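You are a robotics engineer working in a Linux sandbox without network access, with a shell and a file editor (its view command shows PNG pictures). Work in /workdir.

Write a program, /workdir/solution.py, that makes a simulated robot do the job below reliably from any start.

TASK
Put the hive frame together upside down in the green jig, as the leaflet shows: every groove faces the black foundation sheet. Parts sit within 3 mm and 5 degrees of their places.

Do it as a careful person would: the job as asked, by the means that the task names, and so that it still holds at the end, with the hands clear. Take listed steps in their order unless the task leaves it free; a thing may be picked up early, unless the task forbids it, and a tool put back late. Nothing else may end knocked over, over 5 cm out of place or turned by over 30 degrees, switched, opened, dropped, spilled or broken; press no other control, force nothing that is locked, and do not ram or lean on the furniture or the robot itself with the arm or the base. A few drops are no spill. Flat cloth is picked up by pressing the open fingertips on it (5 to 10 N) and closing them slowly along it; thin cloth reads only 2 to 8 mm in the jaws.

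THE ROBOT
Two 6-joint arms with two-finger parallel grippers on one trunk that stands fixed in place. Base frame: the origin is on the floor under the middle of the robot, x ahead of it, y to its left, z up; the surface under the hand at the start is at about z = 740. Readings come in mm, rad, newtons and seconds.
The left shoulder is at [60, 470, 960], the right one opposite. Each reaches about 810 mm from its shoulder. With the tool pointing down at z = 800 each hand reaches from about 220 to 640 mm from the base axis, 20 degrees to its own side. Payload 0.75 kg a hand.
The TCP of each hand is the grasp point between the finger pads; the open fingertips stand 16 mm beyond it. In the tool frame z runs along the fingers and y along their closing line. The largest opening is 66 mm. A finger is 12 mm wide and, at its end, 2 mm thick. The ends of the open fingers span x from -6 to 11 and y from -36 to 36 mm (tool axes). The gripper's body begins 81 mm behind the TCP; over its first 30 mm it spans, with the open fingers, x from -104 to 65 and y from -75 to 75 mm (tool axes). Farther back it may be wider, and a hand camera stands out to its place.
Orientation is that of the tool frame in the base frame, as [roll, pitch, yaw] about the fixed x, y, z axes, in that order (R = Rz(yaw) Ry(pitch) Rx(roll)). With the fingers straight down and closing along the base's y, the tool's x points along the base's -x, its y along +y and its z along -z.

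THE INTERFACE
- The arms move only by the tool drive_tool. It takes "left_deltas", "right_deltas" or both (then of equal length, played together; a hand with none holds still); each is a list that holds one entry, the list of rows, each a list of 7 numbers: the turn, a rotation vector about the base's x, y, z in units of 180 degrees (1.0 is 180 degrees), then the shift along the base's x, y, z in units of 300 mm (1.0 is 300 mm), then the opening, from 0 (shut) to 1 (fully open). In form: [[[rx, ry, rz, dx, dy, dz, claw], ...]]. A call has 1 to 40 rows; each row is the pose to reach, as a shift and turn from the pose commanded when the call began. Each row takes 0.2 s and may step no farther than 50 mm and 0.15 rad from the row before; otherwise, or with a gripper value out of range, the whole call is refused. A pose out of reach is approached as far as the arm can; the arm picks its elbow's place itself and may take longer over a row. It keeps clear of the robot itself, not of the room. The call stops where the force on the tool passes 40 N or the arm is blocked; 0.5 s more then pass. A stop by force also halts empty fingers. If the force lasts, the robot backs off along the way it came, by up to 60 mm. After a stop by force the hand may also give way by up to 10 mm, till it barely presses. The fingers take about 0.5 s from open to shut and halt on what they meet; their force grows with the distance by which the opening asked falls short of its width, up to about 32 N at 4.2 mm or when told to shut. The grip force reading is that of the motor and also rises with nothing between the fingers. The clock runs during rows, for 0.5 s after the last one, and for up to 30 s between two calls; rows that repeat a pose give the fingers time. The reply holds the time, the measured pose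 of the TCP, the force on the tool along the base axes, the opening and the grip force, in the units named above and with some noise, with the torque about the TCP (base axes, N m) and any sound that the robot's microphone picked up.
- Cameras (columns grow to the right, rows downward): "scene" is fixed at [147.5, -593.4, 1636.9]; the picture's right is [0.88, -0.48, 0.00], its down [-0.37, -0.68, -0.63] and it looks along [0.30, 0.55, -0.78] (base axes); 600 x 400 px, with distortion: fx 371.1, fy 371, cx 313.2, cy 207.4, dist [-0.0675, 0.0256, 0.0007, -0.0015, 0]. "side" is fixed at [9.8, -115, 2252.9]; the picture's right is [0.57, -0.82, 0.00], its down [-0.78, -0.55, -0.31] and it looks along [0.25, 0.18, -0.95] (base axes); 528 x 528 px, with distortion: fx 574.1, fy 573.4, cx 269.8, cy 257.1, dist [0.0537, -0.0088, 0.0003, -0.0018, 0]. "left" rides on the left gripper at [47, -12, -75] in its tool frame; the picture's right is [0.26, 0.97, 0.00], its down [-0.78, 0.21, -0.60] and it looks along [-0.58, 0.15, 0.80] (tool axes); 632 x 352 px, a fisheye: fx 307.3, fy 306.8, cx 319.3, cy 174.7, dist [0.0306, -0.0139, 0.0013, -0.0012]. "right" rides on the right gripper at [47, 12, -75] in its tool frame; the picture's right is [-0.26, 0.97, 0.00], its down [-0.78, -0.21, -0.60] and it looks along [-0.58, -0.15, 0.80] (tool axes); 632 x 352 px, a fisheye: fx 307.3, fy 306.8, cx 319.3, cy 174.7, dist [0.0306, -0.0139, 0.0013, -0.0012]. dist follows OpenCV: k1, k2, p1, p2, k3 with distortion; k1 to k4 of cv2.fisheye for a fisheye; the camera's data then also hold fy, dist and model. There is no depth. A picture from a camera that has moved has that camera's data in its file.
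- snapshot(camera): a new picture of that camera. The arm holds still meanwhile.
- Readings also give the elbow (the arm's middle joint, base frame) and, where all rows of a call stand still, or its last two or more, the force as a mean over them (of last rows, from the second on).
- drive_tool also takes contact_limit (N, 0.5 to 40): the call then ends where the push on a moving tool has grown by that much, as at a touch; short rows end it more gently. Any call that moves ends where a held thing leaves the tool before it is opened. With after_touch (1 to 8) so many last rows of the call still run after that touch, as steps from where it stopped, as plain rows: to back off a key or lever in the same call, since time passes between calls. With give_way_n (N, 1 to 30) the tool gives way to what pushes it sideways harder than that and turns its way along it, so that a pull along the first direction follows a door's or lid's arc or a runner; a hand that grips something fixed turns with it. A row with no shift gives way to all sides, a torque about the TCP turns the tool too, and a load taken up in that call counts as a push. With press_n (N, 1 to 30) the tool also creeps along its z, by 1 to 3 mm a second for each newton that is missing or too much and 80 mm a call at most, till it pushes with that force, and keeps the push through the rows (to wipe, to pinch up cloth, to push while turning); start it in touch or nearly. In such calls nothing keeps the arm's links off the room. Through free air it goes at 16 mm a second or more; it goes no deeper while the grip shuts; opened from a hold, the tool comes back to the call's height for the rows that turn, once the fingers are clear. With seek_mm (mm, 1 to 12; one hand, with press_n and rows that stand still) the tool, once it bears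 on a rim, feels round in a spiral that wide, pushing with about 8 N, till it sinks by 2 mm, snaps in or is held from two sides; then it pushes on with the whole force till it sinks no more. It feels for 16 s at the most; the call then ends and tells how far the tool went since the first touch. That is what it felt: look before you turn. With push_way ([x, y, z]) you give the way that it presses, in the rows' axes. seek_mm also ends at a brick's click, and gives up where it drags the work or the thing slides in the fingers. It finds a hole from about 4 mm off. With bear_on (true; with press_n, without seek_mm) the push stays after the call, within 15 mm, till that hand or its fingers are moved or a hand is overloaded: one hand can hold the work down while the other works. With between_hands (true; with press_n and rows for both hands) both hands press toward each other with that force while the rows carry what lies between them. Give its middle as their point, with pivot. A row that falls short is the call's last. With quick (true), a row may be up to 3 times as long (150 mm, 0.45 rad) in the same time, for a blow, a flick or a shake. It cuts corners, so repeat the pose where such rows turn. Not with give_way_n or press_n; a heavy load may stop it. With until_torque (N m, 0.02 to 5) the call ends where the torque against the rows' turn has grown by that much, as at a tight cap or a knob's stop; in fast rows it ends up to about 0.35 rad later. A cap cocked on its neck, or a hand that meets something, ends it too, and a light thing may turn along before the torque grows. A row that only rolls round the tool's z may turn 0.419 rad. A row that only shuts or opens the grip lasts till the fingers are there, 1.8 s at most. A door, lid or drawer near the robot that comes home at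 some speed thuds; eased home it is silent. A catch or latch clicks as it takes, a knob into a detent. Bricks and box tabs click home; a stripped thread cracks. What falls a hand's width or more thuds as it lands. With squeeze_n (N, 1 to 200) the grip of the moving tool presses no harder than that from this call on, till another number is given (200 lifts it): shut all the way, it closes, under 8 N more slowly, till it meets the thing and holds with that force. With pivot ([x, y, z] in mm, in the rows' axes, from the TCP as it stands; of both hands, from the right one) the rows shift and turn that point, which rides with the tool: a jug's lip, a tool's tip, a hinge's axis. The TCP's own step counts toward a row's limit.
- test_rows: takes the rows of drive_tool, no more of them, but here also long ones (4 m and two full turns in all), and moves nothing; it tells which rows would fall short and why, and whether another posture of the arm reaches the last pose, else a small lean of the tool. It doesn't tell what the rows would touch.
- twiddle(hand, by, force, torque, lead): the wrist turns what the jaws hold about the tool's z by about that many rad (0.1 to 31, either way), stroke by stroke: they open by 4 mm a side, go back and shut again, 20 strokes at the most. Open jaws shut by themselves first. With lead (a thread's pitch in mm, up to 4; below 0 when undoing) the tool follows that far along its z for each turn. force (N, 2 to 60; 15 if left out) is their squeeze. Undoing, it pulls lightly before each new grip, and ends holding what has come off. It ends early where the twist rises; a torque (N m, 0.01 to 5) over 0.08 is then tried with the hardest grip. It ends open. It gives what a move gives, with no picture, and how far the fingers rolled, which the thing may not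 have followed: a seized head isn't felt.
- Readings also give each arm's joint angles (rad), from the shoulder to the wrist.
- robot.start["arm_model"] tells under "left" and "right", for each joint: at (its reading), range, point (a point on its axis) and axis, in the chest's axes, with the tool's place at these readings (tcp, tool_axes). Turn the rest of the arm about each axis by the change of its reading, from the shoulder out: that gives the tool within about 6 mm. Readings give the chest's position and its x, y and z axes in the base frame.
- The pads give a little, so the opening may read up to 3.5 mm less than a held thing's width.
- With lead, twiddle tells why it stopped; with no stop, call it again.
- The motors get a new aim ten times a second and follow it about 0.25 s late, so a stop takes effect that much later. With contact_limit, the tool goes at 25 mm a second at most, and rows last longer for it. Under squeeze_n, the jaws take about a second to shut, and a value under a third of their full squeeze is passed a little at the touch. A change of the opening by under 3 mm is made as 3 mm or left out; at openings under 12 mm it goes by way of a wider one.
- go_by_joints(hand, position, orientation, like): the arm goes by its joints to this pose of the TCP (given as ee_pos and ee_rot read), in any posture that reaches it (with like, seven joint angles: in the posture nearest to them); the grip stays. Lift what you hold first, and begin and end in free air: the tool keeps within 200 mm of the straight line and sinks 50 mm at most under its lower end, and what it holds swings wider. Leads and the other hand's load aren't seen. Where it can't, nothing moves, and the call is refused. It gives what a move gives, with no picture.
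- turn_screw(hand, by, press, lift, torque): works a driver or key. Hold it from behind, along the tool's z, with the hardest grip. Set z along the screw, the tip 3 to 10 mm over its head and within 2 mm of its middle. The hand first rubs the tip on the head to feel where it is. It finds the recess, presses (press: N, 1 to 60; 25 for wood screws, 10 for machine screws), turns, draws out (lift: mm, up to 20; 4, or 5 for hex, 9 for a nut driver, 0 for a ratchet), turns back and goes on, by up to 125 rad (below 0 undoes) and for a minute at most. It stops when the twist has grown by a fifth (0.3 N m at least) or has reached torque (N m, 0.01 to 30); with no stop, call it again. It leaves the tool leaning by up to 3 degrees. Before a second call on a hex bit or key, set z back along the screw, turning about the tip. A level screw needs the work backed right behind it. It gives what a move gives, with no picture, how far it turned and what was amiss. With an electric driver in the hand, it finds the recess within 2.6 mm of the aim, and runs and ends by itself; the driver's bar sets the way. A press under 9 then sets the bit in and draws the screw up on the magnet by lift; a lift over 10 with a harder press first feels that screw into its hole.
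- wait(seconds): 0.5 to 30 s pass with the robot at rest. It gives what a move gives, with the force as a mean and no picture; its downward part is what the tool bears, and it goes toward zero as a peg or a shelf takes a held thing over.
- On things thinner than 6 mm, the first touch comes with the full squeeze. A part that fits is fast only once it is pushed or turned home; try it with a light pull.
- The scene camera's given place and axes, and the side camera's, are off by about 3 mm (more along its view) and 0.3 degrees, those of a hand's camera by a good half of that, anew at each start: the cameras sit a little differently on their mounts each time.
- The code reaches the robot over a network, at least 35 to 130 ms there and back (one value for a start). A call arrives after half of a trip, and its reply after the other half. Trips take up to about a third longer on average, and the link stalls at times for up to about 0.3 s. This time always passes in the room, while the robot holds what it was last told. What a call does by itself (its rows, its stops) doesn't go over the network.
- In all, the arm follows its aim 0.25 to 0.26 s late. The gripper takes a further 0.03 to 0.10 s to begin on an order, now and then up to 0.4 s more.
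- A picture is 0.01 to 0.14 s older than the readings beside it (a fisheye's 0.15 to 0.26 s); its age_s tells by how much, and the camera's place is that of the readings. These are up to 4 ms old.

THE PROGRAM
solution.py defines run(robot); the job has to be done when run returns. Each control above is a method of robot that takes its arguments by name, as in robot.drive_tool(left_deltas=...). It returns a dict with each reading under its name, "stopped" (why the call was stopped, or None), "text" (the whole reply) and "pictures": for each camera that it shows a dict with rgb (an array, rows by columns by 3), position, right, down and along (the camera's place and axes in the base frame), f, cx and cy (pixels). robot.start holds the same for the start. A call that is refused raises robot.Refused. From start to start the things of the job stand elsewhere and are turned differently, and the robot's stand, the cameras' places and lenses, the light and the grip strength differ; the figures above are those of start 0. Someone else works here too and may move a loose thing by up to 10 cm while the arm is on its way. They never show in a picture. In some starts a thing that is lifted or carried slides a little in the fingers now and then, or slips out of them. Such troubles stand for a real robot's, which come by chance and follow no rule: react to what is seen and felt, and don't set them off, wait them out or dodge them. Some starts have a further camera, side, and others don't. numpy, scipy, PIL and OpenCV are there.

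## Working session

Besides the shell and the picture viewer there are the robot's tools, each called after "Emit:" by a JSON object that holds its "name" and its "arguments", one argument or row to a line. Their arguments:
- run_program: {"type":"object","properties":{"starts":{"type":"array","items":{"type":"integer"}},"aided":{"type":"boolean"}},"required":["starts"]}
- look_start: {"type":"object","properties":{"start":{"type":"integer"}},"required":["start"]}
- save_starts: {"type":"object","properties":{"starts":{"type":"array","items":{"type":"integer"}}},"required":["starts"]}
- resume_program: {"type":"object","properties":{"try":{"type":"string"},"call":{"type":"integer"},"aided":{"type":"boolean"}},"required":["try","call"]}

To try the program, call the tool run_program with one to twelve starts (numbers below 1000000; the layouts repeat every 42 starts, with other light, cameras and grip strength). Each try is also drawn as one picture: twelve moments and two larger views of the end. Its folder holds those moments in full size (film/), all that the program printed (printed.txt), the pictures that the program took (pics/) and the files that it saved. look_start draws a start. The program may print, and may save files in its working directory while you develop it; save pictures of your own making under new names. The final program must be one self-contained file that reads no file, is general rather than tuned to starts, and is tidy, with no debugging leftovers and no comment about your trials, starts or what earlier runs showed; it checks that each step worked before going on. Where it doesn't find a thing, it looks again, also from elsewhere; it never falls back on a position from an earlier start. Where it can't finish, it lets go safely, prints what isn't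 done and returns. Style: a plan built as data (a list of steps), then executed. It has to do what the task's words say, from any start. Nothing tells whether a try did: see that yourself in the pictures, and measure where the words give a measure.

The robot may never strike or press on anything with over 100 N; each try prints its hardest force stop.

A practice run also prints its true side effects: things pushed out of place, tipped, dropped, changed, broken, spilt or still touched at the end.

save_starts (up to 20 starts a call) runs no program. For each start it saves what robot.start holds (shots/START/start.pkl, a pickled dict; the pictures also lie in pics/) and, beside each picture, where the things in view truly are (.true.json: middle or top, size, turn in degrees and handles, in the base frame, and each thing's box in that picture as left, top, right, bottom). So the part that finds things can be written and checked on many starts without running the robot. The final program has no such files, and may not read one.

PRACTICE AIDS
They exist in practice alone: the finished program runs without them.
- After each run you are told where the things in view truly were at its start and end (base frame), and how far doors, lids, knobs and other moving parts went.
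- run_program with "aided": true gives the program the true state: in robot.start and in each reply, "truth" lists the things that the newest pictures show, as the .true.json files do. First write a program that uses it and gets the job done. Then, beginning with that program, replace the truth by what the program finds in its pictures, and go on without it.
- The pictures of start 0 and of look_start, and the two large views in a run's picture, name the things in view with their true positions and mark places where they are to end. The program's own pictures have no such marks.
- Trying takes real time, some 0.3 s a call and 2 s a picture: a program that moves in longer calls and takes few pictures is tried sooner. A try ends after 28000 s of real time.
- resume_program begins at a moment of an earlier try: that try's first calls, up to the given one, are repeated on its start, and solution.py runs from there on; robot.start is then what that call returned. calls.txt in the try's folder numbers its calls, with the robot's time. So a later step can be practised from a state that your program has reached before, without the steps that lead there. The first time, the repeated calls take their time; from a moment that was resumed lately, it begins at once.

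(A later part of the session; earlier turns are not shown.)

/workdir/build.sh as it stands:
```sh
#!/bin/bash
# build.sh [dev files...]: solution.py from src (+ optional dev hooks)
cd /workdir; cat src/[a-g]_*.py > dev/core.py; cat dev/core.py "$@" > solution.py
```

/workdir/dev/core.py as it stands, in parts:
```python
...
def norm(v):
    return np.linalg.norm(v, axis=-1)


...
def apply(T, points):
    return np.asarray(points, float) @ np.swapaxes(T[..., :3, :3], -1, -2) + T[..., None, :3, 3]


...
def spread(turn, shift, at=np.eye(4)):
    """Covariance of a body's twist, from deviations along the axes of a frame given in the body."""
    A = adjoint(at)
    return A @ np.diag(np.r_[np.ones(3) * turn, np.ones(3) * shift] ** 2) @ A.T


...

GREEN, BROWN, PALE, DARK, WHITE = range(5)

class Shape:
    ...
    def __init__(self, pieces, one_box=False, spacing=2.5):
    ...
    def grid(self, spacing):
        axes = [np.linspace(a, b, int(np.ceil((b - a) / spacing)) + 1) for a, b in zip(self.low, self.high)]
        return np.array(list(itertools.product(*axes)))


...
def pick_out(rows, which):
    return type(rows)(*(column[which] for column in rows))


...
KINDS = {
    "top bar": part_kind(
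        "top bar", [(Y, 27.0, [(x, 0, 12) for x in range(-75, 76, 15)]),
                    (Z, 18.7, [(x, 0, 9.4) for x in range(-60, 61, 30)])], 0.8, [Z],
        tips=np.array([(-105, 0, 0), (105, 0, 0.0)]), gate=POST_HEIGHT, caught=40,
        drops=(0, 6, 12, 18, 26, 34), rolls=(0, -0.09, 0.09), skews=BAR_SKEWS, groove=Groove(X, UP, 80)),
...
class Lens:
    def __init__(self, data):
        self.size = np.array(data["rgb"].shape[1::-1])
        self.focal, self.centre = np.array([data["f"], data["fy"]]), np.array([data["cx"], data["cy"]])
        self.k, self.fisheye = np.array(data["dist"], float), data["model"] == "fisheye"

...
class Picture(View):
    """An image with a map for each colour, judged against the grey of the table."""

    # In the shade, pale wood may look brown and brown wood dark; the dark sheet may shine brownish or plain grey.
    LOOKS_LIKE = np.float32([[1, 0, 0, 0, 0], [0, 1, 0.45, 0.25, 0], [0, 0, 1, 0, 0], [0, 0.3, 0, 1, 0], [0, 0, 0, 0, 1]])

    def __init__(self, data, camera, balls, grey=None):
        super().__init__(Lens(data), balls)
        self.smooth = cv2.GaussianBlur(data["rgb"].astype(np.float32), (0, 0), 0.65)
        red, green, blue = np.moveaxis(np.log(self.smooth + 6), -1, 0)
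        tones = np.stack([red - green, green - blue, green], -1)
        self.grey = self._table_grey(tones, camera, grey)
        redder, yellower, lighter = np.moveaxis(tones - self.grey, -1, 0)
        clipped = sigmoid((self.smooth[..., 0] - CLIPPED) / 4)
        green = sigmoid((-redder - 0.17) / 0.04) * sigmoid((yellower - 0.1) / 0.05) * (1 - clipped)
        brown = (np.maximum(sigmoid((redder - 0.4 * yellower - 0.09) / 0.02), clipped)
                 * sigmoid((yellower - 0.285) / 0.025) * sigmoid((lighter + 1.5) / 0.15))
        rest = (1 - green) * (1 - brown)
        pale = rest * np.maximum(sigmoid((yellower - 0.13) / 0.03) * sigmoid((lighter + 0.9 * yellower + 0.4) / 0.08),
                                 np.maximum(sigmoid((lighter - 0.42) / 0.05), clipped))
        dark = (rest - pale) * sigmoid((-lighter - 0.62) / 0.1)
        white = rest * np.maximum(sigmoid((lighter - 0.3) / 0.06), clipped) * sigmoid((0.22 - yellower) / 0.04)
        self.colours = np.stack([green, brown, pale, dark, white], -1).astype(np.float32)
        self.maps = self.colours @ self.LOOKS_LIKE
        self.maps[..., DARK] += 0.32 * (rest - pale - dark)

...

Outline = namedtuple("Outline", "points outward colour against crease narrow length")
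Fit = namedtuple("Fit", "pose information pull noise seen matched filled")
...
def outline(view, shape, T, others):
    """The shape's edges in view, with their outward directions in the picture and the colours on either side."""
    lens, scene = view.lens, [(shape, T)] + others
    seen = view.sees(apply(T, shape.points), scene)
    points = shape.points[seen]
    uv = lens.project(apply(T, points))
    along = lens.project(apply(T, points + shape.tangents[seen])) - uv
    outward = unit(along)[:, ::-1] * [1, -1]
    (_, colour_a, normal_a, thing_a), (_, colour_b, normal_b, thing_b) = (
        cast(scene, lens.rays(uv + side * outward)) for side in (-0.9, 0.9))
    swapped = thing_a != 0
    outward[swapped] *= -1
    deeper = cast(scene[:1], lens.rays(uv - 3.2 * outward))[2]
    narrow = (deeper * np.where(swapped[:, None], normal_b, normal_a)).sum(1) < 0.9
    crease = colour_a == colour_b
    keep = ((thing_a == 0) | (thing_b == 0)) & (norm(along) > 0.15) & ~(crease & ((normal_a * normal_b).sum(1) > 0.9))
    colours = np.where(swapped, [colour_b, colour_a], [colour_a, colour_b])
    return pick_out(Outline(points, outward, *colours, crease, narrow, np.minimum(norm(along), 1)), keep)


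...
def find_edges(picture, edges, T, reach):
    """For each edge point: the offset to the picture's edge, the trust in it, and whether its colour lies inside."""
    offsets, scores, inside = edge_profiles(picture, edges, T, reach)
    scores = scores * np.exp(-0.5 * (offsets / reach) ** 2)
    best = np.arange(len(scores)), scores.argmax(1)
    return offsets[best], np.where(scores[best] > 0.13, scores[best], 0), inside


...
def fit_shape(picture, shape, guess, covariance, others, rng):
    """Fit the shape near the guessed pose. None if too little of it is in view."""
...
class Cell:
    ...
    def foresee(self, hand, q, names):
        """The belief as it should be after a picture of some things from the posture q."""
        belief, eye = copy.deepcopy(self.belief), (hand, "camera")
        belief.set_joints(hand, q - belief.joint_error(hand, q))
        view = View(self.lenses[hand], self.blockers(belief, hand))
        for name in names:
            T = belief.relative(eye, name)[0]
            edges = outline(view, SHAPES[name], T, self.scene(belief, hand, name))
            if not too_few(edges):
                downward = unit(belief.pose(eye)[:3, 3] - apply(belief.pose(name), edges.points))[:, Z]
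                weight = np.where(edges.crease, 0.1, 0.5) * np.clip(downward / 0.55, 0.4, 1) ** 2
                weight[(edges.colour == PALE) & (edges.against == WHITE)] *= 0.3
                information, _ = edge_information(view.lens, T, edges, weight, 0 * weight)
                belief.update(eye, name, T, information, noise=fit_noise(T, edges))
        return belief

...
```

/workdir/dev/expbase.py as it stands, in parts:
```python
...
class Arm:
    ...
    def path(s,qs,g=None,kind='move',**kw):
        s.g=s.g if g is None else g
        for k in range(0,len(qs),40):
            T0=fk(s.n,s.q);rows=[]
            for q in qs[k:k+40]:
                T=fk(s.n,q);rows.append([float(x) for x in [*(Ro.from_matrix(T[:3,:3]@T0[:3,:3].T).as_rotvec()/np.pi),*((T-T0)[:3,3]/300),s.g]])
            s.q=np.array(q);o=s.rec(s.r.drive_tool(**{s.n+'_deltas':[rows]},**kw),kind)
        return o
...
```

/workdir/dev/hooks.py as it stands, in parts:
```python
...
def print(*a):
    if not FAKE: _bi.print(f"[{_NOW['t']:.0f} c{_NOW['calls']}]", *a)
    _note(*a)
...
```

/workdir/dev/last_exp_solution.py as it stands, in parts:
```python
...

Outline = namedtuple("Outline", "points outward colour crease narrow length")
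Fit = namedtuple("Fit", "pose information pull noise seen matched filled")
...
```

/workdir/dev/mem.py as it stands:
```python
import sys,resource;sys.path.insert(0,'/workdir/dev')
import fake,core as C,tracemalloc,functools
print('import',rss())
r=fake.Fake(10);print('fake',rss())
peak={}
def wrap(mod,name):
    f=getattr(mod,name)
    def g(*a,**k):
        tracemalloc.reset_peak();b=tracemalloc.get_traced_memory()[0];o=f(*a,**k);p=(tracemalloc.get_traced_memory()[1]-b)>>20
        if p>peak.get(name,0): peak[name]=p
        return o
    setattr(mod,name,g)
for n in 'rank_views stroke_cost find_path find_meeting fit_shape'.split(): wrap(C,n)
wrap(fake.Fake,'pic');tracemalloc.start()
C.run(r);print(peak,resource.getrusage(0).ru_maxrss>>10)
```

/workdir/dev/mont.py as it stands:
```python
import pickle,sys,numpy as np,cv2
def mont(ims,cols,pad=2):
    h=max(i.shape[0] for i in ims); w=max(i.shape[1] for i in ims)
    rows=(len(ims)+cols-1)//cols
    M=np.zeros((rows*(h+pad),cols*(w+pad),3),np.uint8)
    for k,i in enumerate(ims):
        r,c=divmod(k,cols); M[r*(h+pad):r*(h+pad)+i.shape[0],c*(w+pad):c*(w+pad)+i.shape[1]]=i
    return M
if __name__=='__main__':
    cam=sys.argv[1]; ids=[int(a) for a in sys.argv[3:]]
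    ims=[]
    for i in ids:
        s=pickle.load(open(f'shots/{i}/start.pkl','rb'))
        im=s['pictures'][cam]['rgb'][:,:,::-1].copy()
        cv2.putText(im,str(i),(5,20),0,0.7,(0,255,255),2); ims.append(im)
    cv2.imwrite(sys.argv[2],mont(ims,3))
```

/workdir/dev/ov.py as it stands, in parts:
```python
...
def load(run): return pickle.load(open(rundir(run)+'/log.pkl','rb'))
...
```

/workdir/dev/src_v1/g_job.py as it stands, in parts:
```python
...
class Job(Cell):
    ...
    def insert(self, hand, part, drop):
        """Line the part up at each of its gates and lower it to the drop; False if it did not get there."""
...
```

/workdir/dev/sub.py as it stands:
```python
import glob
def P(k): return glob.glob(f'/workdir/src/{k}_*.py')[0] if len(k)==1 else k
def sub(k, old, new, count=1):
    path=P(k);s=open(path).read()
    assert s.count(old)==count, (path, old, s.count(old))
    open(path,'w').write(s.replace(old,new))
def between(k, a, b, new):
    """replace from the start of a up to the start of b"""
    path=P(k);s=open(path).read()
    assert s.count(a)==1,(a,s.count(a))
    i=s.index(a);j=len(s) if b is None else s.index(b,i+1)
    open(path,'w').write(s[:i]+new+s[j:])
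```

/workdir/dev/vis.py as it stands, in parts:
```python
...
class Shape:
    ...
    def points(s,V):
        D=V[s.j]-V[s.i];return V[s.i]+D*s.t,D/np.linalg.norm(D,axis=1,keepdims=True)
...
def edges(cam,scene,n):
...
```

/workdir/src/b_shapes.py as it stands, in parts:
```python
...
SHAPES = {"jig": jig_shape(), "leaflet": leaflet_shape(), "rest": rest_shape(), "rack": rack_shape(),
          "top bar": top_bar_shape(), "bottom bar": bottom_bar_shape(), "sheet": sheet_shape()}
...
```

View /workdir/view/f.png

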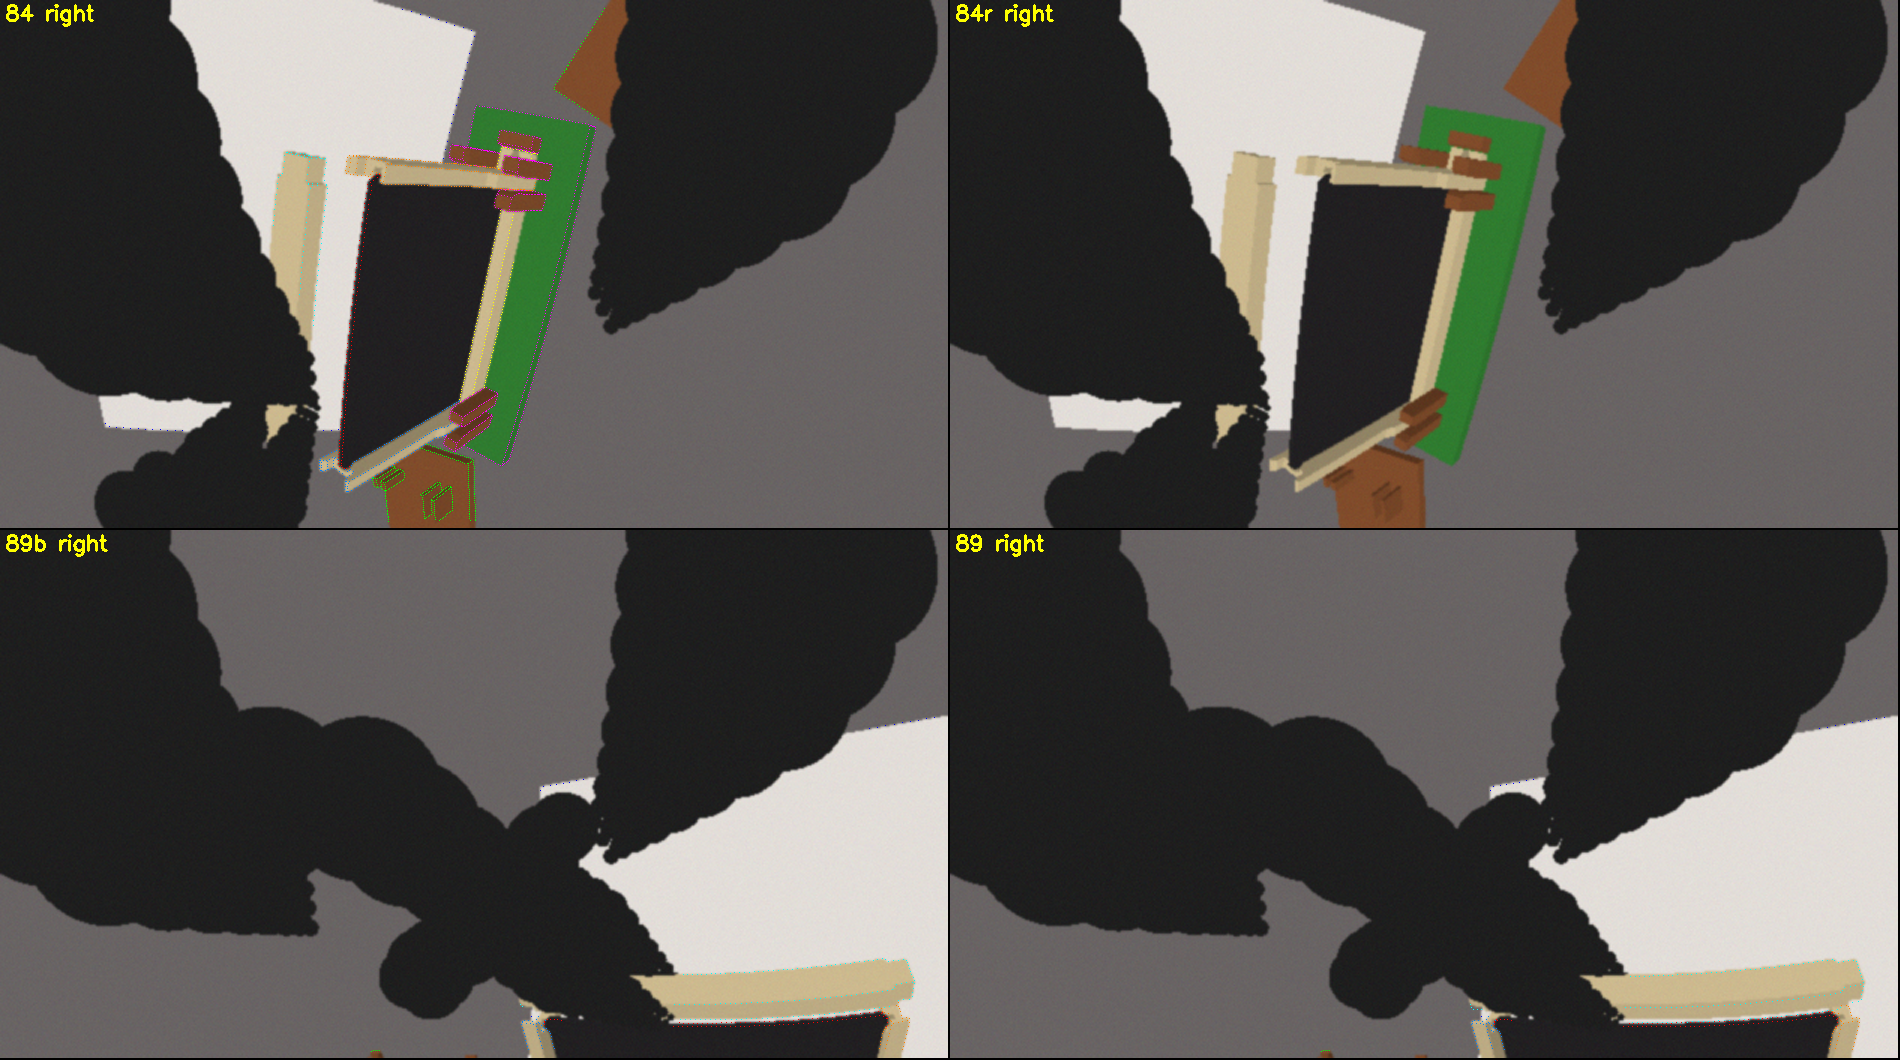

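```bash
cd /workdir && cat /tmp/mem.txt | tail -2; cat > /tmp/d1.py <<'EOF'
import sys;sys.path.insert(0,'/workdir/dev')
from ov import *
np.set_printoptions(precision=2,suppress=True,linewidth=220)
L=load('99_30');e=L[84];p=Picture(e['data'],e['eye'],e['balls'],e['grey'])
n='bottom bar';T,cov=e['before'][n];others=[(SHAPES[m],U[0]) for m,U in e['before'].items() if m!=n]
ed=outline(p,SHAPES[n],T,others);off,tr,ins=find_edges(p,ed,T,3)
for i in range(0,len(off),4): print(ed.points[i],ed.crease[i],ed.against[i],ed.narrow[i],'%.2f %.2f %.2f'%(off[i],tr[i],ins[i]))
print([ (f[0][4:],f[1]) for f in dict((a,c) for a,b,c in e['fits'])[n]])
print(np.sqrt(np.diag(cov)))
EOF
python3 /tmp/d1.py
```

```text
[-92.2 -12.6   8.3] False 4 False 0.86 0.26 1.00
[-88.46 -12.6    9.5 ] False 4 False 0.79 0.36 1.00
[-78.49 -12.6    9.5 ] False 4 False 0.34 0.37 1.00
[-68.53 -12.6    9.5 ] False 4 False 0.84 0.30 1.00
[-88.46  12.6    9.5 ] True 2 False -1.28 0.20 1.00
[-78.49  12.6    9.5 ] True 2 False -0.98 0.19 1.00
[-68.53  12.6    9.5 ] True 2 False -0.98 0.23 1.00
[-58.56  12.6    9.5 ] True 2 False -0.69 0.24 1.00
[-48.59  12.6    9.5 ] True 2 False -1.39 0.22 1.00
[-92.2   12.6    1.18] False 4 False 0.72 0.00 1.00
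[-83.48  12.6    0.  ] False 4 False -1.34 0.35 1.00
[-73.51  12.6    0.  ] False 4 False -1.63 0.35 1.00
[-63.54  12.6    0.  ] False 4 False -0.96 0.37 1.00
[-53.58  12.6    0.  ] False 4 False -1.62 0.34 1.00
[-43.61  12.6    0.  ] False 4 False -1.30 0.36 1.00
[-33.64  12.6    0.  ] False 4 False -1.26 0.36 1.00
[-93.56  -9.4    9.5 ] False 4 False 0.24 0.00 1.00
[-92.2   9.4   5.9] True 2 False 0.71 0.28 1.00
[-99.01   9.4    9.5 ] True 2 False 0.73 0.21 1.00
[-103.1    -8.22    9.5 ] False 4 False 0.99 0.16 1.00
[-103.1     1.18    9.5 ] True 2 False 0.16 0.27 1.00
[-103.1    9.4    5.9] True 2 True -2.12 0.33 1.00
[-96.29   9.4    0.  ] False 4 False -0.94 0.38 1.00
[-103.1     2.8     3.53] False 4 True 0.71 0.39 1.00
[-103.1     9.4     1.18] False 4 False 1.18 0.15 1.00
[-103.1   -3.9    0. ] False 4 True -0.05 0.36 1.00
[-103.1    -9.4     3.53] False 4 True 0.58 0.27 1.00
[((np.float64(54.68675788378933), np.float64(0.17324874663446144), np.float64(1.0000000000000002)), np.float64(2.8708863700280167)), ((np.float64(111.11855570696379), np.float64(0.1169921613657663), np.float64(0.7862801357468852)), np.float64(9.086253935649644)), ((np.float64(126.68971064530317), np.float64(0.4925382109489103), np.float64(0.8554940940335592)), np.float64(5.720325074139264)), ((np.float64(127.4613548571083), np.float64(0.5039144178711612), np.float64(0.8559170537019192)), np.float64(1.9160838465519152))]
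[0.01 0.04 0.01 2.34 0.95 2.8 ]
```

```bash
cd /workdir && sed -i 's/L\[84\]/L[89]/; s/off),4)/off),6)/' /tmp/d1.py && python3 /tmp/d1.py; cat /tmp/mem.txt | tail -2
```

```text
[-92.2  -11.34   9.5 ] False 4 False -0.36 0.00 1.00
[-80.99 -12.6    9.5 ] False 4 False -0.23 0.29 1.00
[-66.04 -12.6    9.5 ] False 4 False -0.34 0.37 1.00
[-51.08 -12.6    9.5 ] False 4 False -0.37 0.37 1.00
[-36.13 -12.6    9.5 ] False 4 False 0.15 0.39 1.00
[-21.18 -12.6    9.5 ] False 4 False -0.42 0.38 1.00
[ -6.23 -12.6    9.5 ] False 4 False -0.44 0.38 1.00
[  8.72 -12.6    9.5 ] False 4 False 0.09 0.38 1.00
[-83.48  12.6    9.5 ] True 2 False 0.15 0.24 1.00
[-68.53  12.6    9.5 ] True 2 False -0.35 0.25 1.00
[-53.58  12.6    9.5 ] True 2 False -0.31 0.22 1.00
[-38.62  12.6    9.5 ] True 2 False -0.03 0.25 1.00
[-23.67  12.6    9.5 ] True 2 False -0.16 0.25 1.00
[-8.72 12.6   9.5 ] True 2 False 0.07 0.26 1.00
[ 6.23 12.6   9.5 ] True 2 False -0.07 0.23 1.00
[-85.97  12.6    0.  ] True 2 False 2.52 0.24 1.00
[-71.02  12.6    0.  ] False 4 False 1.93 0.64 1.00
[-56.07  12.6    0.  ] False 4 False 2.06 0.54 1.00
[-41.12  12.6    0.  ] False 4 False 2.21 0.67 1.00
[-26.16  12.6    0.  ] False 4 False 2.20 0.68 1.00
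[-11.21  12.6    0.  ] False 4 False 2.57 0.63 1.00
[ 3.74 12.6   0.  ] False 4 False 2.30 0.68 1.00
[-99.01  -9.4    9.5 ] False 4 False -0.29 0.37 1.00
[-103.1    -8.22    9.5 ] False 4 False -0.37 0.21 1.00
[-103.1     5.88    9.5 ] False 4 False -0.20 0.38 1.00
[-96.29   9.4    0.  ] False 4 False 0.13 0.00 1.00
[((np.float64(102.66190361883162), np.float64(0.6025970293182946), np.float64(1.0)), np.float64(0.10277971115308089)), ((np.float64(104.67475421500433), np.float64(0.60065548972552), np.float64(1.0)), np.float64(0.06416603001859708)), ((np.float64(104.64356429308262), np.float64(0.4959470639482144), np.float64(0.997396347347112)), np.float64(0.6969302636868134)), ((np.float64(104.684008317538), np.float64(0.8877748305384127), np.float64(1.0000000000000002)), np.float64(1.3382101775906372))]
[0.01 0.   0.   0.49 0.51 0.53]
```

```bash
cd /workdir && cat > /tmp/e3.py <<'EOF'
import sys; sys.path.insert(0,'/workdir/dev')
from sub import *
sub('b','GREEN, BROWN, PALE, DARK, WHITE = range(5)','GREEN, BROWN, PALE, DARK, WHITE, PALE_ON_WHITE = range(6)')
between('c','    # In the shade, pale wood','    def __init__(self, data, camera','''    # In the shade, pale wood may look brown and brown wood dark; the dark sheet may shine brownish or plain grey.
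    # In full light pale wood looks white, which is of no help in front of the leaflet.
    LOOKS_LIKE = np.float32([[1, 0, 0, 0, 0, 0], [0, 1, 0.45, 0.25, 0, 0.45], [0, 0, 1, 0, 0, 1], [0, 0.3, 0, 1, 0, 0],
                             [0, 0, 0, 0, 1, -0.6]])

''')
sub('c','self.maps = self.colours @ self.LOOKS_LIKE','self.maps = np.maximum(self.colours @ self.LOOKS_LIKE, 0)')
sub('c','''    colours = np.where(swapped, [colour_b, colour_a], [colour_a, colour_b])
    return pick_out(Outline(points, outward, *colours, crease, narrow, np.minimum(norm(along), 1)), keep)
''','''    colour, against = np.where(swapped, [colour_b, colour_a], [colour_a, colour_b])
    colour[(colour == PALE) & (against == WHITE)] = PALE_ON_WHITE
    return pick_out(Outline(points, outward, colour, crease, narrow, np.minimum(norm(along), 1)), keep)
''')
sub('c','"points outward colour against crease narrow length"','"points outward colour crease narrow length"')
sub('f','weight[(edges.colour == PALE) & (edges.against == WHITE)] *= 0.3','weight[edges.colour == PALE_ON_WHITE] *= 0.3')
EOF
cp dev/core.py /tmp/core_before.py; cat dev/refit.py; cat /tmp/mem.txt | tail -1; ps aux | grep mem.py | head -2
```

```text
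"""refit.py run ids... : redo the fits of a run's pictures from their priors with the present code"""
import sys;sys.path.insert(0,'/workdir/dev')
from ov import *
np.set_printoptions(precision=1,suppress=True,linewidth=200)
def refit(e,rng=np.random.default_rng(0)):
    p=Picture(e['data'],e['eye'],e['balls'],e['grey']);out=[]
    for name,r,fs in e['fits']:
        if not any(fs) or name not in e['before']: continue
        poses=e['after'];T,cov=e['before'][name]
        f=fit_shape(p,SHAPES[name],T,cov+spread(.003,1.),[(SHAPES[m],U) for m,U in poses.items() if m!=name],rng)
        out.append((name,r,fs,f))
    return out
if __name__=='__main__':
    L=load(sys.argv[1])
    for i in map(int,sys.argv[2:]) if sys.argv[2:] else range(len(L)):
        for name,r,fs,f in refit(L[i]):
            o=next(x for x in fs if x)[0];m=[SHAPES[name].middle]
            print(i,L[i]['cam'],name,r,f"old m{o[5]:.2f} f{o[6]:.2f}",f and f"new n{f.seen:.0f} m{f.matched:.2f} f{f.filled:.2f} {(apply(f.pose,m)-apply(o[0],m))[0]}")
{'rank_views': 63, 'find_path': 26, 'pic': 436, 'fit_shape': 13, 'stroke_cost': 41, 'find_meeting': 2} 648
agent     6303  0.0  0.0   4320  2656 ?        S    12:50   0:00 grep mem.py
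```

```bash
cd /workdir && python3 /tmp/e3.py && ./build.sh dev/hooks.py && cat > dev/cmp.py <<'EOF'
import sys,importlib.util;sys.path.insert(0,'/workdir/dev')
from ov import *
import core as N
sp=importlib.util.spec_from_file_location('old','/tmp/core_before.py');O=importlib.util.module_from_spec(sp);sp.loader.exec_module(O)
np.set_printoptions(precision=1,suppress=True,linewidth=200)
rows=[]
for run in sys.argv[1:]:
    L=load(run)
    for i,e in enumerate(L):
        P=None
        for name,r,fs in e['fits']:
            if not any(fs) or name not in e['before'] or name not in KINDS or name=='sheet': continue
            P=P or [M.Picture(e['data'],e['eye'],e['balls'],e['grey']) for M in (O,N)]
            T,cov=e['before'][name];others=[(SHAPES[m],U) for m,U in e['after'].items() if m!=name]
            ed=outline(P[1],SHAPES[name],e['after'][name],others)
            if len(ed.points)==0 or (ed.colour==5).mean()<0.12: continue
            f=[M.fit_shape(p,SHAPES[name],T,cov+spread(.02,2.),others,np.random.default_rng(0)) for M,p in zip((O,N),P)]
            if all(f):
                m=[SHAPES[name].middle];d=[norm((apply(x.pose,SHAPES[name].grid(1e3))-apply(e['after'][name],SHAPES[name].grid(1e3)))).max() for x in f]
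                rows.append((f[0].matched,f[1].matched,f[0].filled,f[1].filled,*d))
                if abs(f[0].matched-f[1].matched)>.1 or f[1].filled<.75: print(run,i,name,r,'%.2f'%(ed.colour==5).mean(),np.round(rows[-1],2).tolist())
r=np.array(rows);print(len(r),r.mean(0).round(2).tolist(),np.median(r,0).round(2).tolist())
EOF
OMP_NUM_THREADS=1 python3 dev/cmp.py 19_4 19_12 19_16 19_19 > /tmp/c1.txt & OMP_NUM_THREADS=1 python3 dev/cmp.py 19_20 19_28 19_31 18_1 > /tmp/c2.txt; wait; cat /tmp/c1.txt /tmp/c2.txt
```

```text
19_4 90 end bar A None 0.38 [0.0, 0.06, 0.69, 0.69, 5.78, 5.87]
19_12 27 top bar True 0.28 [0.78, 0.93, 1.0, 1.0, 0.97, 1.35]
19_12 85 end bar A None 0.25 [0.31, 0.52, 0.6, 0.82, 4.58, 1.33]
19_12 101 bottom bar None 0.61 [0.47, 0.53, 0.94, 0.61, 5.51, 1.04]
19_12 103 bottom bar None 0.62 [0.74, 0.52, 0.88, 0.59, 6.48, 1.52]
19_12 104 bottom bar None 0.54 [0.73, 0.63, 0.81, 0.68, 0.9, 1.42]
19_12 105 bottom bar None 0.58 [0.41, 0.5, 0.93, 0.74, 8.79, 1.82]
19_16 75 end bar A True 0.51 [0.17, 0.66, 0.65, 0.77, 6.01, 0.74]
19_19 16 top bar True 0.28 [0.59, 0.84, 0.93, 0.99, 5.31, 19.11]
19_19 93 end bar B True 0.33 [0.43, 0.78, 1.0, 0.99, 4.1, 0.45]
19_19 101 bottom bar True 0.43 [0.77, 0.41, 1.0, 0.46, 0.65, 0.6]
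19_19 104 bottom bar True 0.24 [0.7, 0.6, 1.0, 0.74, 1.78, 1.84]
95 [0.81, 0.81, 0.97, 0.95, 1.27, 1.2] [0.87, 0.86, 1.0, 1.0, 0.79, 0.81]
19_20 61 end bar B True 0.39 [0.78, 0.89, 1.0, 1.0, 0.82, 1.58]
19_28 83 end bar A True 0.47 [0.92, 0.81, 1.0, 0.97, 1.25, 1.29]
19_28 97 bottom bar True 0.16 [0.84, 0.73, 1.0, 0.89, 1.17, 1.41]
19_31 16 top bar True 0.33 [0.63, 0.38, 1.0, 0.98, 3.39, 6.43]
19_31 18 top bar True 0.19 [0.88, 0.61, 1.0, 0.73, 1.17, 1.66]
19_31 42 end bar A True 0.46 [0.56, 0.66, 0.85, 0.94, 0.51, 0.72]
19_31 67 end bar A True 0.38 [0.71, 0.9, 1.0, 1.0, 0.35, 1.33]
18_1 48 end bar A None 0.23 [0.6, 0.96, 1.0, 1.0, 1.02, 0.87]
18_1 65 end bar B True 0.25 [0.32, 0.93, 0.97, 1.0, 8.01, 1.91]
18_1 71 end bar B True 0.49 [0.52, 0.8, 1.0, 1.0, 3.88, 1.45]
18_1 72 end bar B True 0.93 [0.97, 0.79, 1.0, 1.0, 1.76, 2.73]
18_1 106 end bar A True 0.39 [1.0, 0.86, 1.0, 1.0, 0.45, 0.5]
143 [0.84, 0.84, 0.98, 0.98, 0.98, 1.0] [0.87, 0.87, 1.0, 1.0, 0.68, 0.81]
```

```bash
cd /workdir && sed -i 's/\[0, 0, 0, 0, 1, -0.6\]/[0, 0, 0, 0, 1, -0.42]/' src/c_vision.py && ./build.sh dev/hooks.py
OMP_NUM_THREADS=1 python3 dev/cmp.py 19_4 19_12 19_16 19_19 > /tmp/c1.txt & OMP_NUM_THREADS=1 python3 dev/cmp.py 19_20 19_28 19_31 18_1 > /tmp/c2.txt; wait; cat /tmp/c1.txt /tmp/c2.txt; python3 dev/ov.py 19_12 f.png 1.5 2 101 103r 104 105r
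```

```text
19_4 90 end bar A None 0.38 [0.0, 0.0, 0.69, 0.68, 5.78, 6.23]
19_12 27 top bar True 0.28 [0.78, 0.92, 1.0, 1.0, 0.97, 0.96]
19_12 85 end bar A None 0.25 [0.31, 0.52, 0.6, 0.82, 4.58, 1.33]
19_12 99 bottom bar None 0.63 [0.61, 0.51, 0.85, 0.77, 0.95, 0.82]
19_12 101 bottom bar None 0.61 [0.47, 0.8, 0.94, 0.92, 5.51, 1.06]
19_12 104 bottom bar None 0.54 [0.73, 0.66, 0.81, 0.72, 0.9, 1.46]
19_12 105 bottom bar None 0.58 [0.41, 0.53, 0.93, 0.76, 8.79, 1.82]
19_16 75 end bar A True 0.51 [0.17, 0.62, 0.65, 0.76, 6.01, 0.83]
19_19 16 top bar True 0.28 [0.59, 0.84, 0.93, 1.0, 5.31, 19.33]
19_19 88 end bar A True 0.15 [0.85, 0.74, 1.0, 1.0, 0.2, 0.67]
19_19 93 end bar B True 0.33 [0.43, 0.78, 1.0, 0.99, 4.1, 0.47]
19_19 101 bottom bar True 0.43 [0.77, 0.78, 1.0, 0.7, 0.65, 0.84]
96 [0.8, 0.82, 0.97, 0.96, 1.28, 1.24] [0.87, 0.86, 1.0, 1.0, 0.79, 0.82]
19_20 61 end bar B True 0.39 [0.78, 0.89, 1.0, 1.0, 0.82, 1.53]
19_31 16 top bar True 0.33 [0.63, 0.82, 1.0, 1.0, 3.39, 0.88]
19_31 42 end bar A True 0.46 [0.56, 0.67, 0.85, 0.93, 0.51, 0.65]
19_31 67 end bar A True 0.38 [0.71, 0.86, 1.0, 1.0, 0.35, 1.31]
18_1 48 end bar A None 0.23 [0.6, 0.96, 1.0, 1.0, 1.02, 0.78]
18_1 65 end bar B True 0.25 [0.32, 0.93, 0.97, 1.0, 8.01, 1.96]
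18_1 71 end bar B True 0.49 [0.52, 0.8, 1.0, 1.0, 3.88, 1.46]
143 [0.84, 0.85, 0.98, 0.98, 0.98, 0.95] [0.87, 0.87, 1.0, 1.0, 0.68, 0.79]
```

View /workdir/view/f.png

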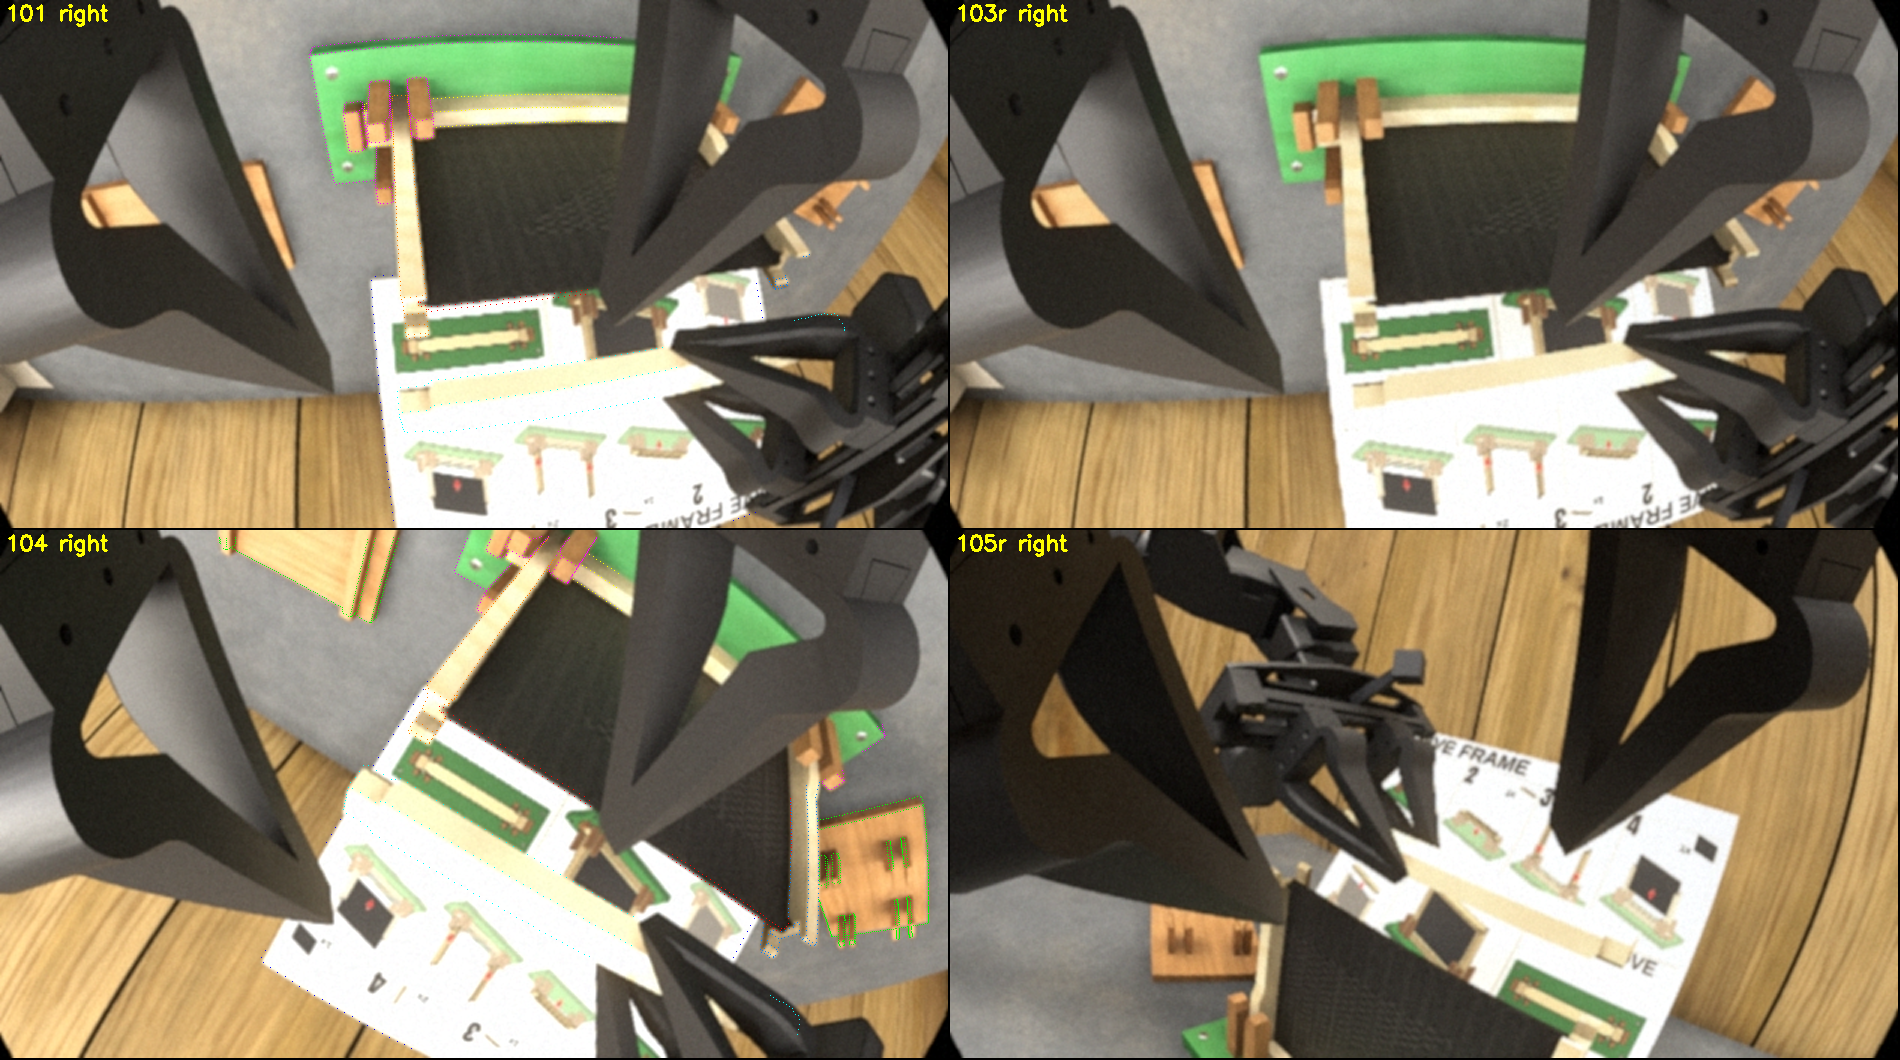

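```bash
cd /workdir && cp -r src dev/src_v3 && (nohup sh -c 'for i in $(seq 1 400); do echo $(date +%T) $(free -m | sed -n 2p) ; sleep 10; done' > /tmp/free.log 2>&1 &)
```

```text
(no output)
```

Emit:
{"name": "run_program", "arguments": {
  "starts": [18,10,23,29,30,6,8,9,11,13]
}}

```text
start 18: the program ran to its end; ended at 841 s after 381 calls; force stops 0; side effects: none; picture: runs/020_start18/film.png
truly, at the start (base frame, mm): frame top bar middle [475.0, -306.0, 769.0], turned -74.0 degrees; frame end bar middle [497.0, 412.0, 829.0], turned -94.0 degrees; frame end bar middle [490.0, 312.0, 829.0], turned -94.0 degrees; foundation sheet middle [558.0, 357.0, 820.0], turned -94.0 degrees; frame bottom bar middle [532.0, -290.0, 765.0], turned -74.0 degrees; bar rest middle [503.0, -298.0, 750.0], turned -74.0 degrees; frame parts rack middle [523.0, 360.0, 761.0], turned -94.0 degrees
truly, at the end (base frame, mm): frame top bar middle [590.0, 30.0, 764.0], turned 90.0 degrees; frame end bar middle [590.0, 128.0, 835.0], turned 0.0 degrees; frame end bar middle [589.0, -68.0, 835.0], turned 180.0 degrees; foundation sheet middle [590.0, 30.0, 837.0], turned -90.0 degrees; frame bottom bar middle [589.0, 29.0, 909.0], turned -90.0 degrees; frame parts rack middle [522.0, 360.0, 761.0], turned -94.0 degrees; bar rest middle [503.0, -298.0, 750.0], turned -74.0 degrees; queen cell cup middle [560.0, -545.0, 769.0], turned -90.0 degrees
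[60 c27] Trying to lay in the top bar: the top bar is not where it was.
[841 c381] The frame is together.

start 10: the program ran to its end; ended at 857 s after 400 calls; force stops 0; side effects: none; picture: runs/020_start10/film.png
truly, at the start (base frame, mm): frame top bar middle [442.0, -295.0, 769.0], turned -85.0 degrees; frame end bar middle [555.0, 322.0, 829.0], turned -104.0 degrees; frame end bar middle [531.0, 225.0, 829.0], turned -104.0 degrees; foundation sheet middle [606.0, 258.0, 820.0], turned -104.0 degrees; frame bottom bar middle [502.0, -289.0, 765.0], turned -85.0 degrees; bar rest middle [472.0, -292.0, 750.0], turned -85.0 degrees
truly, at the end (base frame, mm): frame top bar middle [540.0, -20.0, 764.0], turned 90.0 degrees; frame end bar middle [539.0, 78.0, 835.0], turned 0.0 degrees; frame end bar middle [541.0, -118.0, 835.0], turned -180.0 degrees; foundation sheet middle [540.0, -21.0, 837.0], turned -90.0 degrees; frame bottom bar middle [540.0, -20.0, 909.0], turned -90.0 degrees; bar rest middle [472.0, -292.0, 750.0], turned -85.0 degrees; frame parts rack middle [572.0, 266.0, 761.0], turned -104.0 degrees
[692 c329] Trying to set the bottom bar on top: the bottom bar left the right hand.
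[857 c400] The frame is together.

start 23: the program ran to its end; ended at 800 s after 367 calls; force stops 0; side effects: none; picture: runs/020_start23/film.png
truly, at the start (base frame, mm): frame top bar middle [570.0, -305.0, 769.0], turned -82.0 degrees; frame end bar middle [445.0, 368.0, 829.0], turned -101.0 degrees; frame end bar middle [426.0, 270.0, 829.0], turned -101.0 degrees; foundation sheet middle [499.0, 307.0, 820.0], turned -101.0 degrees; frame bottom bar middle [629.0, -297.0, 765.0], turned -82.0 degrees; frame parts rack middle [465.0, 314.0, 761.0], turned -101.0 degrees; bar rest middle [599.0, -301.0, 750.0], turned -82.0 degrees
truly, at the end (base frame, mm): frame top bar middle [540.0, 30.0, 764.0], turned -90.0 degrees; frame end bar middle [540.0, 128.0, 834.0], turned 0.0 degrees; frame end bar middle [539.0, -68.0, 834.0], turned -180.0 degrees; foundation sheet middle [540.0, 31.0, 837.0], turned -90.0 degrees; frame bottom bar middle [540.0, 31.0, 909.0], turned -90.0 degrees; frame parts rack middle [466.0, 313.0, 761.0], turned -101.0 degrees; queen cell cup middle [510.0, -545.0, 769.0], turned -90.0 degrees; bar rest middle [599.0, -301.0, 750.0], turned -82.0 degrees
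[800 c367] The frame is together.

start 29: the program ran to its end; ended at 779 s after 354 calls; force stops 0; side effects: none; picture: runs/020_start29/film.png
truly, at the start (base frame, mm): frame top bar middle [607.0, -357.0, 769.0], turned -125.0 degrees; frame end bar middle [441.0, 262.0, 829.0], turned -76.0 degrees; frame end bar middle [466.0, 165.0, 829.0], turned -76.0 degrees; foundation sheet middle [517.0, 230.0, 820.0], turned -76.0 degrees; frame bottom bar middle [656.0, -392.0, 765.0], turned -125.0 degrees
truly, at the end (base frame, mm): frame top bar middle [539.0, -70.0, 764.0], turned -90.0 degrees; frame end bar middle [539.0, 28.0, 834.0], turned 0.0 degrees; frame end bar middle [540.0, -168.0, 834.0], turned -180.0 degrees; foundation sheet middle [539.0, -71.0, 837.0], turned -90.0 degrees; frame bottom bar middle [539.0, -70.0, 909.0], turned -90.0 degrees; frame parts rack middle [483.0, 221.0, 761.0], turned -76.0 degrees
[779 c354] The frame is together.

start 30: the program ran to its end; ended at 889 s after 428 calls; force stops 0; side effects: none; picture: runs/020_start30/film.png
truly, at the start (base frame, mm): frame top bar middle [414.0, -143.0, 769.0], turned -113.0 degrees; frame end bar middle [515.0, 405.0, 829.0], turned -75.0 degrees; frame end bar middle [540.0, 309.0, 829.0], turned -75.0 degrees; foundation sheet middle [591.0, 373.0, 820.0], turned -75.0 degrees; frame bottom bar middle [469.0, -166.0, 765.0], turned -113.0 degrees; bar rest middle [442.0, -155.0, 750.0], turned -113.0 degrees; frame parts rack middle [557.0, 365.0, 761.0], turned -75.0 degrees
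truly, at the end (base frame, mm): frame top bar middle [540.0, 80.0, 764.0], turned -90.0 degrees; frame end bar middle [540.0, 178.0, 834.0], turned 0.0 degrees; frame end bar middle [539.0, -18.0, 834.0], turned 180.0 degrees; foundation sheet middle [540.0, 81.0, 837.0], turned -91.0 degrees; frame bottom bar middle [539.0, 81.0, 909.0], turned -91.0 degrees; queen cell cup middle [510.0, -495.0, 769.0], turned -90.0 degrees; frame parts rack middle [556.0, 364.0, 761.0], turned -76.0 degrees; queen cell cup middle [510.0, -545.0, 769.0], turned -90.0 degrees; bar rest middle [442.0, -155.0, 750.0], turned -113.0 degrees; queen cell cup middle [570.0, -520.0, 769.0], turned -90.0 degrees
[70 c37] Trying to lay in the top bar: the top bar left the right hand.
[435 c216] Trying to stand the right end bar on it: the end bar B has slid too far in the left hand.
[889 c428] The frame is together.

start 6: the program ran to its end; ended at 771 s after 364 calls; force stops 0; side effects: none; picture: runs/020_start6/film.png
truly, at the start (base frame, mm): frame top bar middle [404.0, -330.0, 769.0], turned -67.0 degrees; frame end bar middle [394.0, 276.0, 829.0], turned -63.0 degrees; frame end bar middle [439.0, 187.0, 829.0], turned -63.0 degrees; foundation sheet middle [474.0, 261.0, 820.0], turned -63.0 degrees; frame bottom bar middle [459.0, -307.0, 765.0], turned -67.0 degrees; frame parts rack middle [443.0, 245.0, 761.0], turned -63.0 degrees; bar rest middle [431.0, -319.0, 750.0], turned -67.0 degrees
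truly, at the end (base frame, mm): frame top bar middle [540.0, -20.0, 764.0], turned 90.0 degrees; frame end bar middle [541.0, 78.0, 834.0], turned 0.0 degrees; frame end bar middle [540.0, -118.0, 834.0], turned 180.0 degrees; foundation sheet middle [540.0, -20.0, 837.0], turned -90.0 degrees; frame bottom bar middle [540.0, -20.0, 909.0], turned 90.0 degrees; bar rest middle [431.0, -319.0, 750.0], turned -67.0 degrees; frame parts rack middle [444.0, 245.0, 761.0], turned -63.0 degrees
[771 c364] The frame is together.

start 8: the program ran to its end; ended at 987 s after 431 calls; force stops 0; side effects: none; picture: runs/020_start8/film.png
truly, at the start (base frame, mm): frame top bar middle [395.0, -277.0, 769.0], turned -95.0 degrees; frame end bar middle [444.0, 403.0, 829.0], turned -81.0 degrees; frame end bar middle [461.0, 305.0, 829.0], turned -81.0 degrees; foundation sheet middle [517.0, 364.0, 820.0], turned -81.0 degrees; frame bottom bar middle [455.0, -282.0, 765.0], turned -95.0 degrees; frame parts rack middle [482.0, 359.0, 761.0], turned -81.0 degrees; bar rest middle [425.0, -279.0, 750.0], turned -95.0 degrees
truly, at the end (base frame, mm): frame top bar middle [540.0, 30.0, 764.0], turned -90.0 degrees; frame end bar middle [540.0, 129.0, 835.0], turned 0.0 degrees; frame end bar middle [541.0, -68.0, 834.0], turned 180.0 degrees; foundation sheet middle [540.0, 30.0, 837.0], turned -90.0 degrees; frame bottom bar middle [540.0, 32.0, 909.0], turned -90.0 degrees; bar rest middle [425.0, -279.0, 750.0], turned -95.0 degrees; frame parts rack middle [482.0, 359.0, 761.0], turned -80.0 degrees; queen cell cup middle [510.0, -545.0, 769.0], turned -90.0 degrees
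[657 c296] Trying to slide in the sheet: the sheet is not in its seat.
[987 c431] The frame is together.

start 9: the program ran to its end; ended at 725 s after 337 calls; force stops 0; side effects: none; picture: runs/020_start9/film.png
truly, at the start (base frame, mm): frame top bar middle [470.0, -355.0, 769.0], turned -100.0 degrees; frame end bar middle [460.0, 278.0, 829.0], turned -117.0 degrees; frame end bar middle [415.0, 189.0, 829.0], turned -117.0 degrees; foundation sheet middle [496.0, 205.0, 820.0], turned -117.0 degrees; frame bottom bar middle [529.0, -365.0, 765.0], turned -100.0 degrees; frame parts rack middle [465.0, 220.0, 761.0], turned -117.0 degrees; bar rest middle [499.0, -360.0, 750.0], turned -100.0 degrees; hive frame leaflet middle [727.0, -58.0, 873.0], turned -84.0 degrees
truly, at the end (base frame, mm): frame top bar middle [541.0, -20.0, 764.0], turned 90.0 degrees; frame end bar middle [541.0, 78.0, 834.0], turned 0.0 degrees; frame end bar middle [541.0, -118.0, 834.0], turned 180.0 degrees; foundation sheet middle [541.0, -21.0, 837.0], turned -90.0 degrees; frame bottom bar middle [541.0, -20.0, 909.0], turned 90.0 degrees; bar rest middle [499.0, -360.0, 750.0], turned -100.0 degrees; frame parts rack middle [466.0, 217.0, 761.0], turned -119.0 degrees
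[725 c337] The frame is together.

start 11: the program ran to its end; ended at 863 s after 383 calls; force stops 0; side effects: none; picture: runs/020_start11/film.png
truly, at the start (base frame, mm): frame top bar middle [520.0, -205.0, 769.0], turned -117.0 degrees; frame end bar middle [558.0, 418.0, 829.0], turned -83.0 degrees; frame end bar middle [570.0, 319.0, 829.0], turned -83.0 degrees; foundation sheet middle [628.0, 376.0, 820.0], turned -83.0 degrees; frame bottom bar middle [573.0, -233.0, 765.0], turned -117.0 degrees; bar rest middle [546.0, -219.0, 750.0], turned -117.0 degrees
truly, at the end (base frame, mm): frame top bar middle [540.0, 80.0, 764.0], turned -90.0 degrees; frame end bar middle [540.0, 178.0, 834.0], turned 0.0 degrees; frame end bar middle [540.0, -18.0, 834.0], turned 180.0 degrees; foundation sheet middle [540.0, 81.0, 837.0], turned -90.0 degrees; frame bottom bar middle [540.0, 80.0, 909.0], turned -90.0 degrees; queen cell cup middle [510.0, -495.0, 769.0], turned -90.0 degrees; frame parts rack middle [580.0, 368.0, 761.0], turned -92.0 degrees; queen cell cup middle [510.0, -545.0, 769.0], turned -90.0 degrees; bar rest middle [546.0, -219.0, 750.0], turned -117.0 degrees; queen cell cup middle [570.0, -520.0, 769.0], turned -90.0 degrees
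[630 c289] Trying to slide in the sheet: the sheet left the left hand.
[863 c383] The frame is together.

start 13: the program ran to its end; ended at 777 s after 361 calls; force stops 0; side effects: none; picture: runs/020_start13/film.png
truly, at the start (base frame, mm): frame top bar middle [521.0, -361.0, 769.0], turned -58.0 degrees; frame end bar middle [499.0, 246.0, 829.0], turned -85.0 degrees; frame end bar middle [507.0, 146.0, 829.0], turned -85.0 degrees; foundation sheet middle [567.0, 201.0, 820.0], turned -85.0 degrees; frame bottom bar middle [572.0, -329.0, 765.0], turned -58.0 degrees; bar rest middle [547.0, -345.0, 750.0], turned -58.0 degrees
truly, at the end (base frame, mm): frame top bar middle [539.0, -70.0, 764.0], turned -90.0 degrees; frame end bar middle [539.0, 28.0, 835.0], turned 0.0 degrees; frame end bar middle [539.0, -168.0, 834.0], turned -179.0 degrees; foundation sheet middle [539.0, -70.0, 837.0], turned -90.0 degrees; frame bottom bar middle [539.0, -69.0, 909.0], turned 90.0 degrees; bar rest middle [547.0, -345.0, 750.0], turned -58.0 degrees; frame parts rack middle [532.0, 199.0, 761.0], turned -85.0 degrees
[777 c361] The frame is together.
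```

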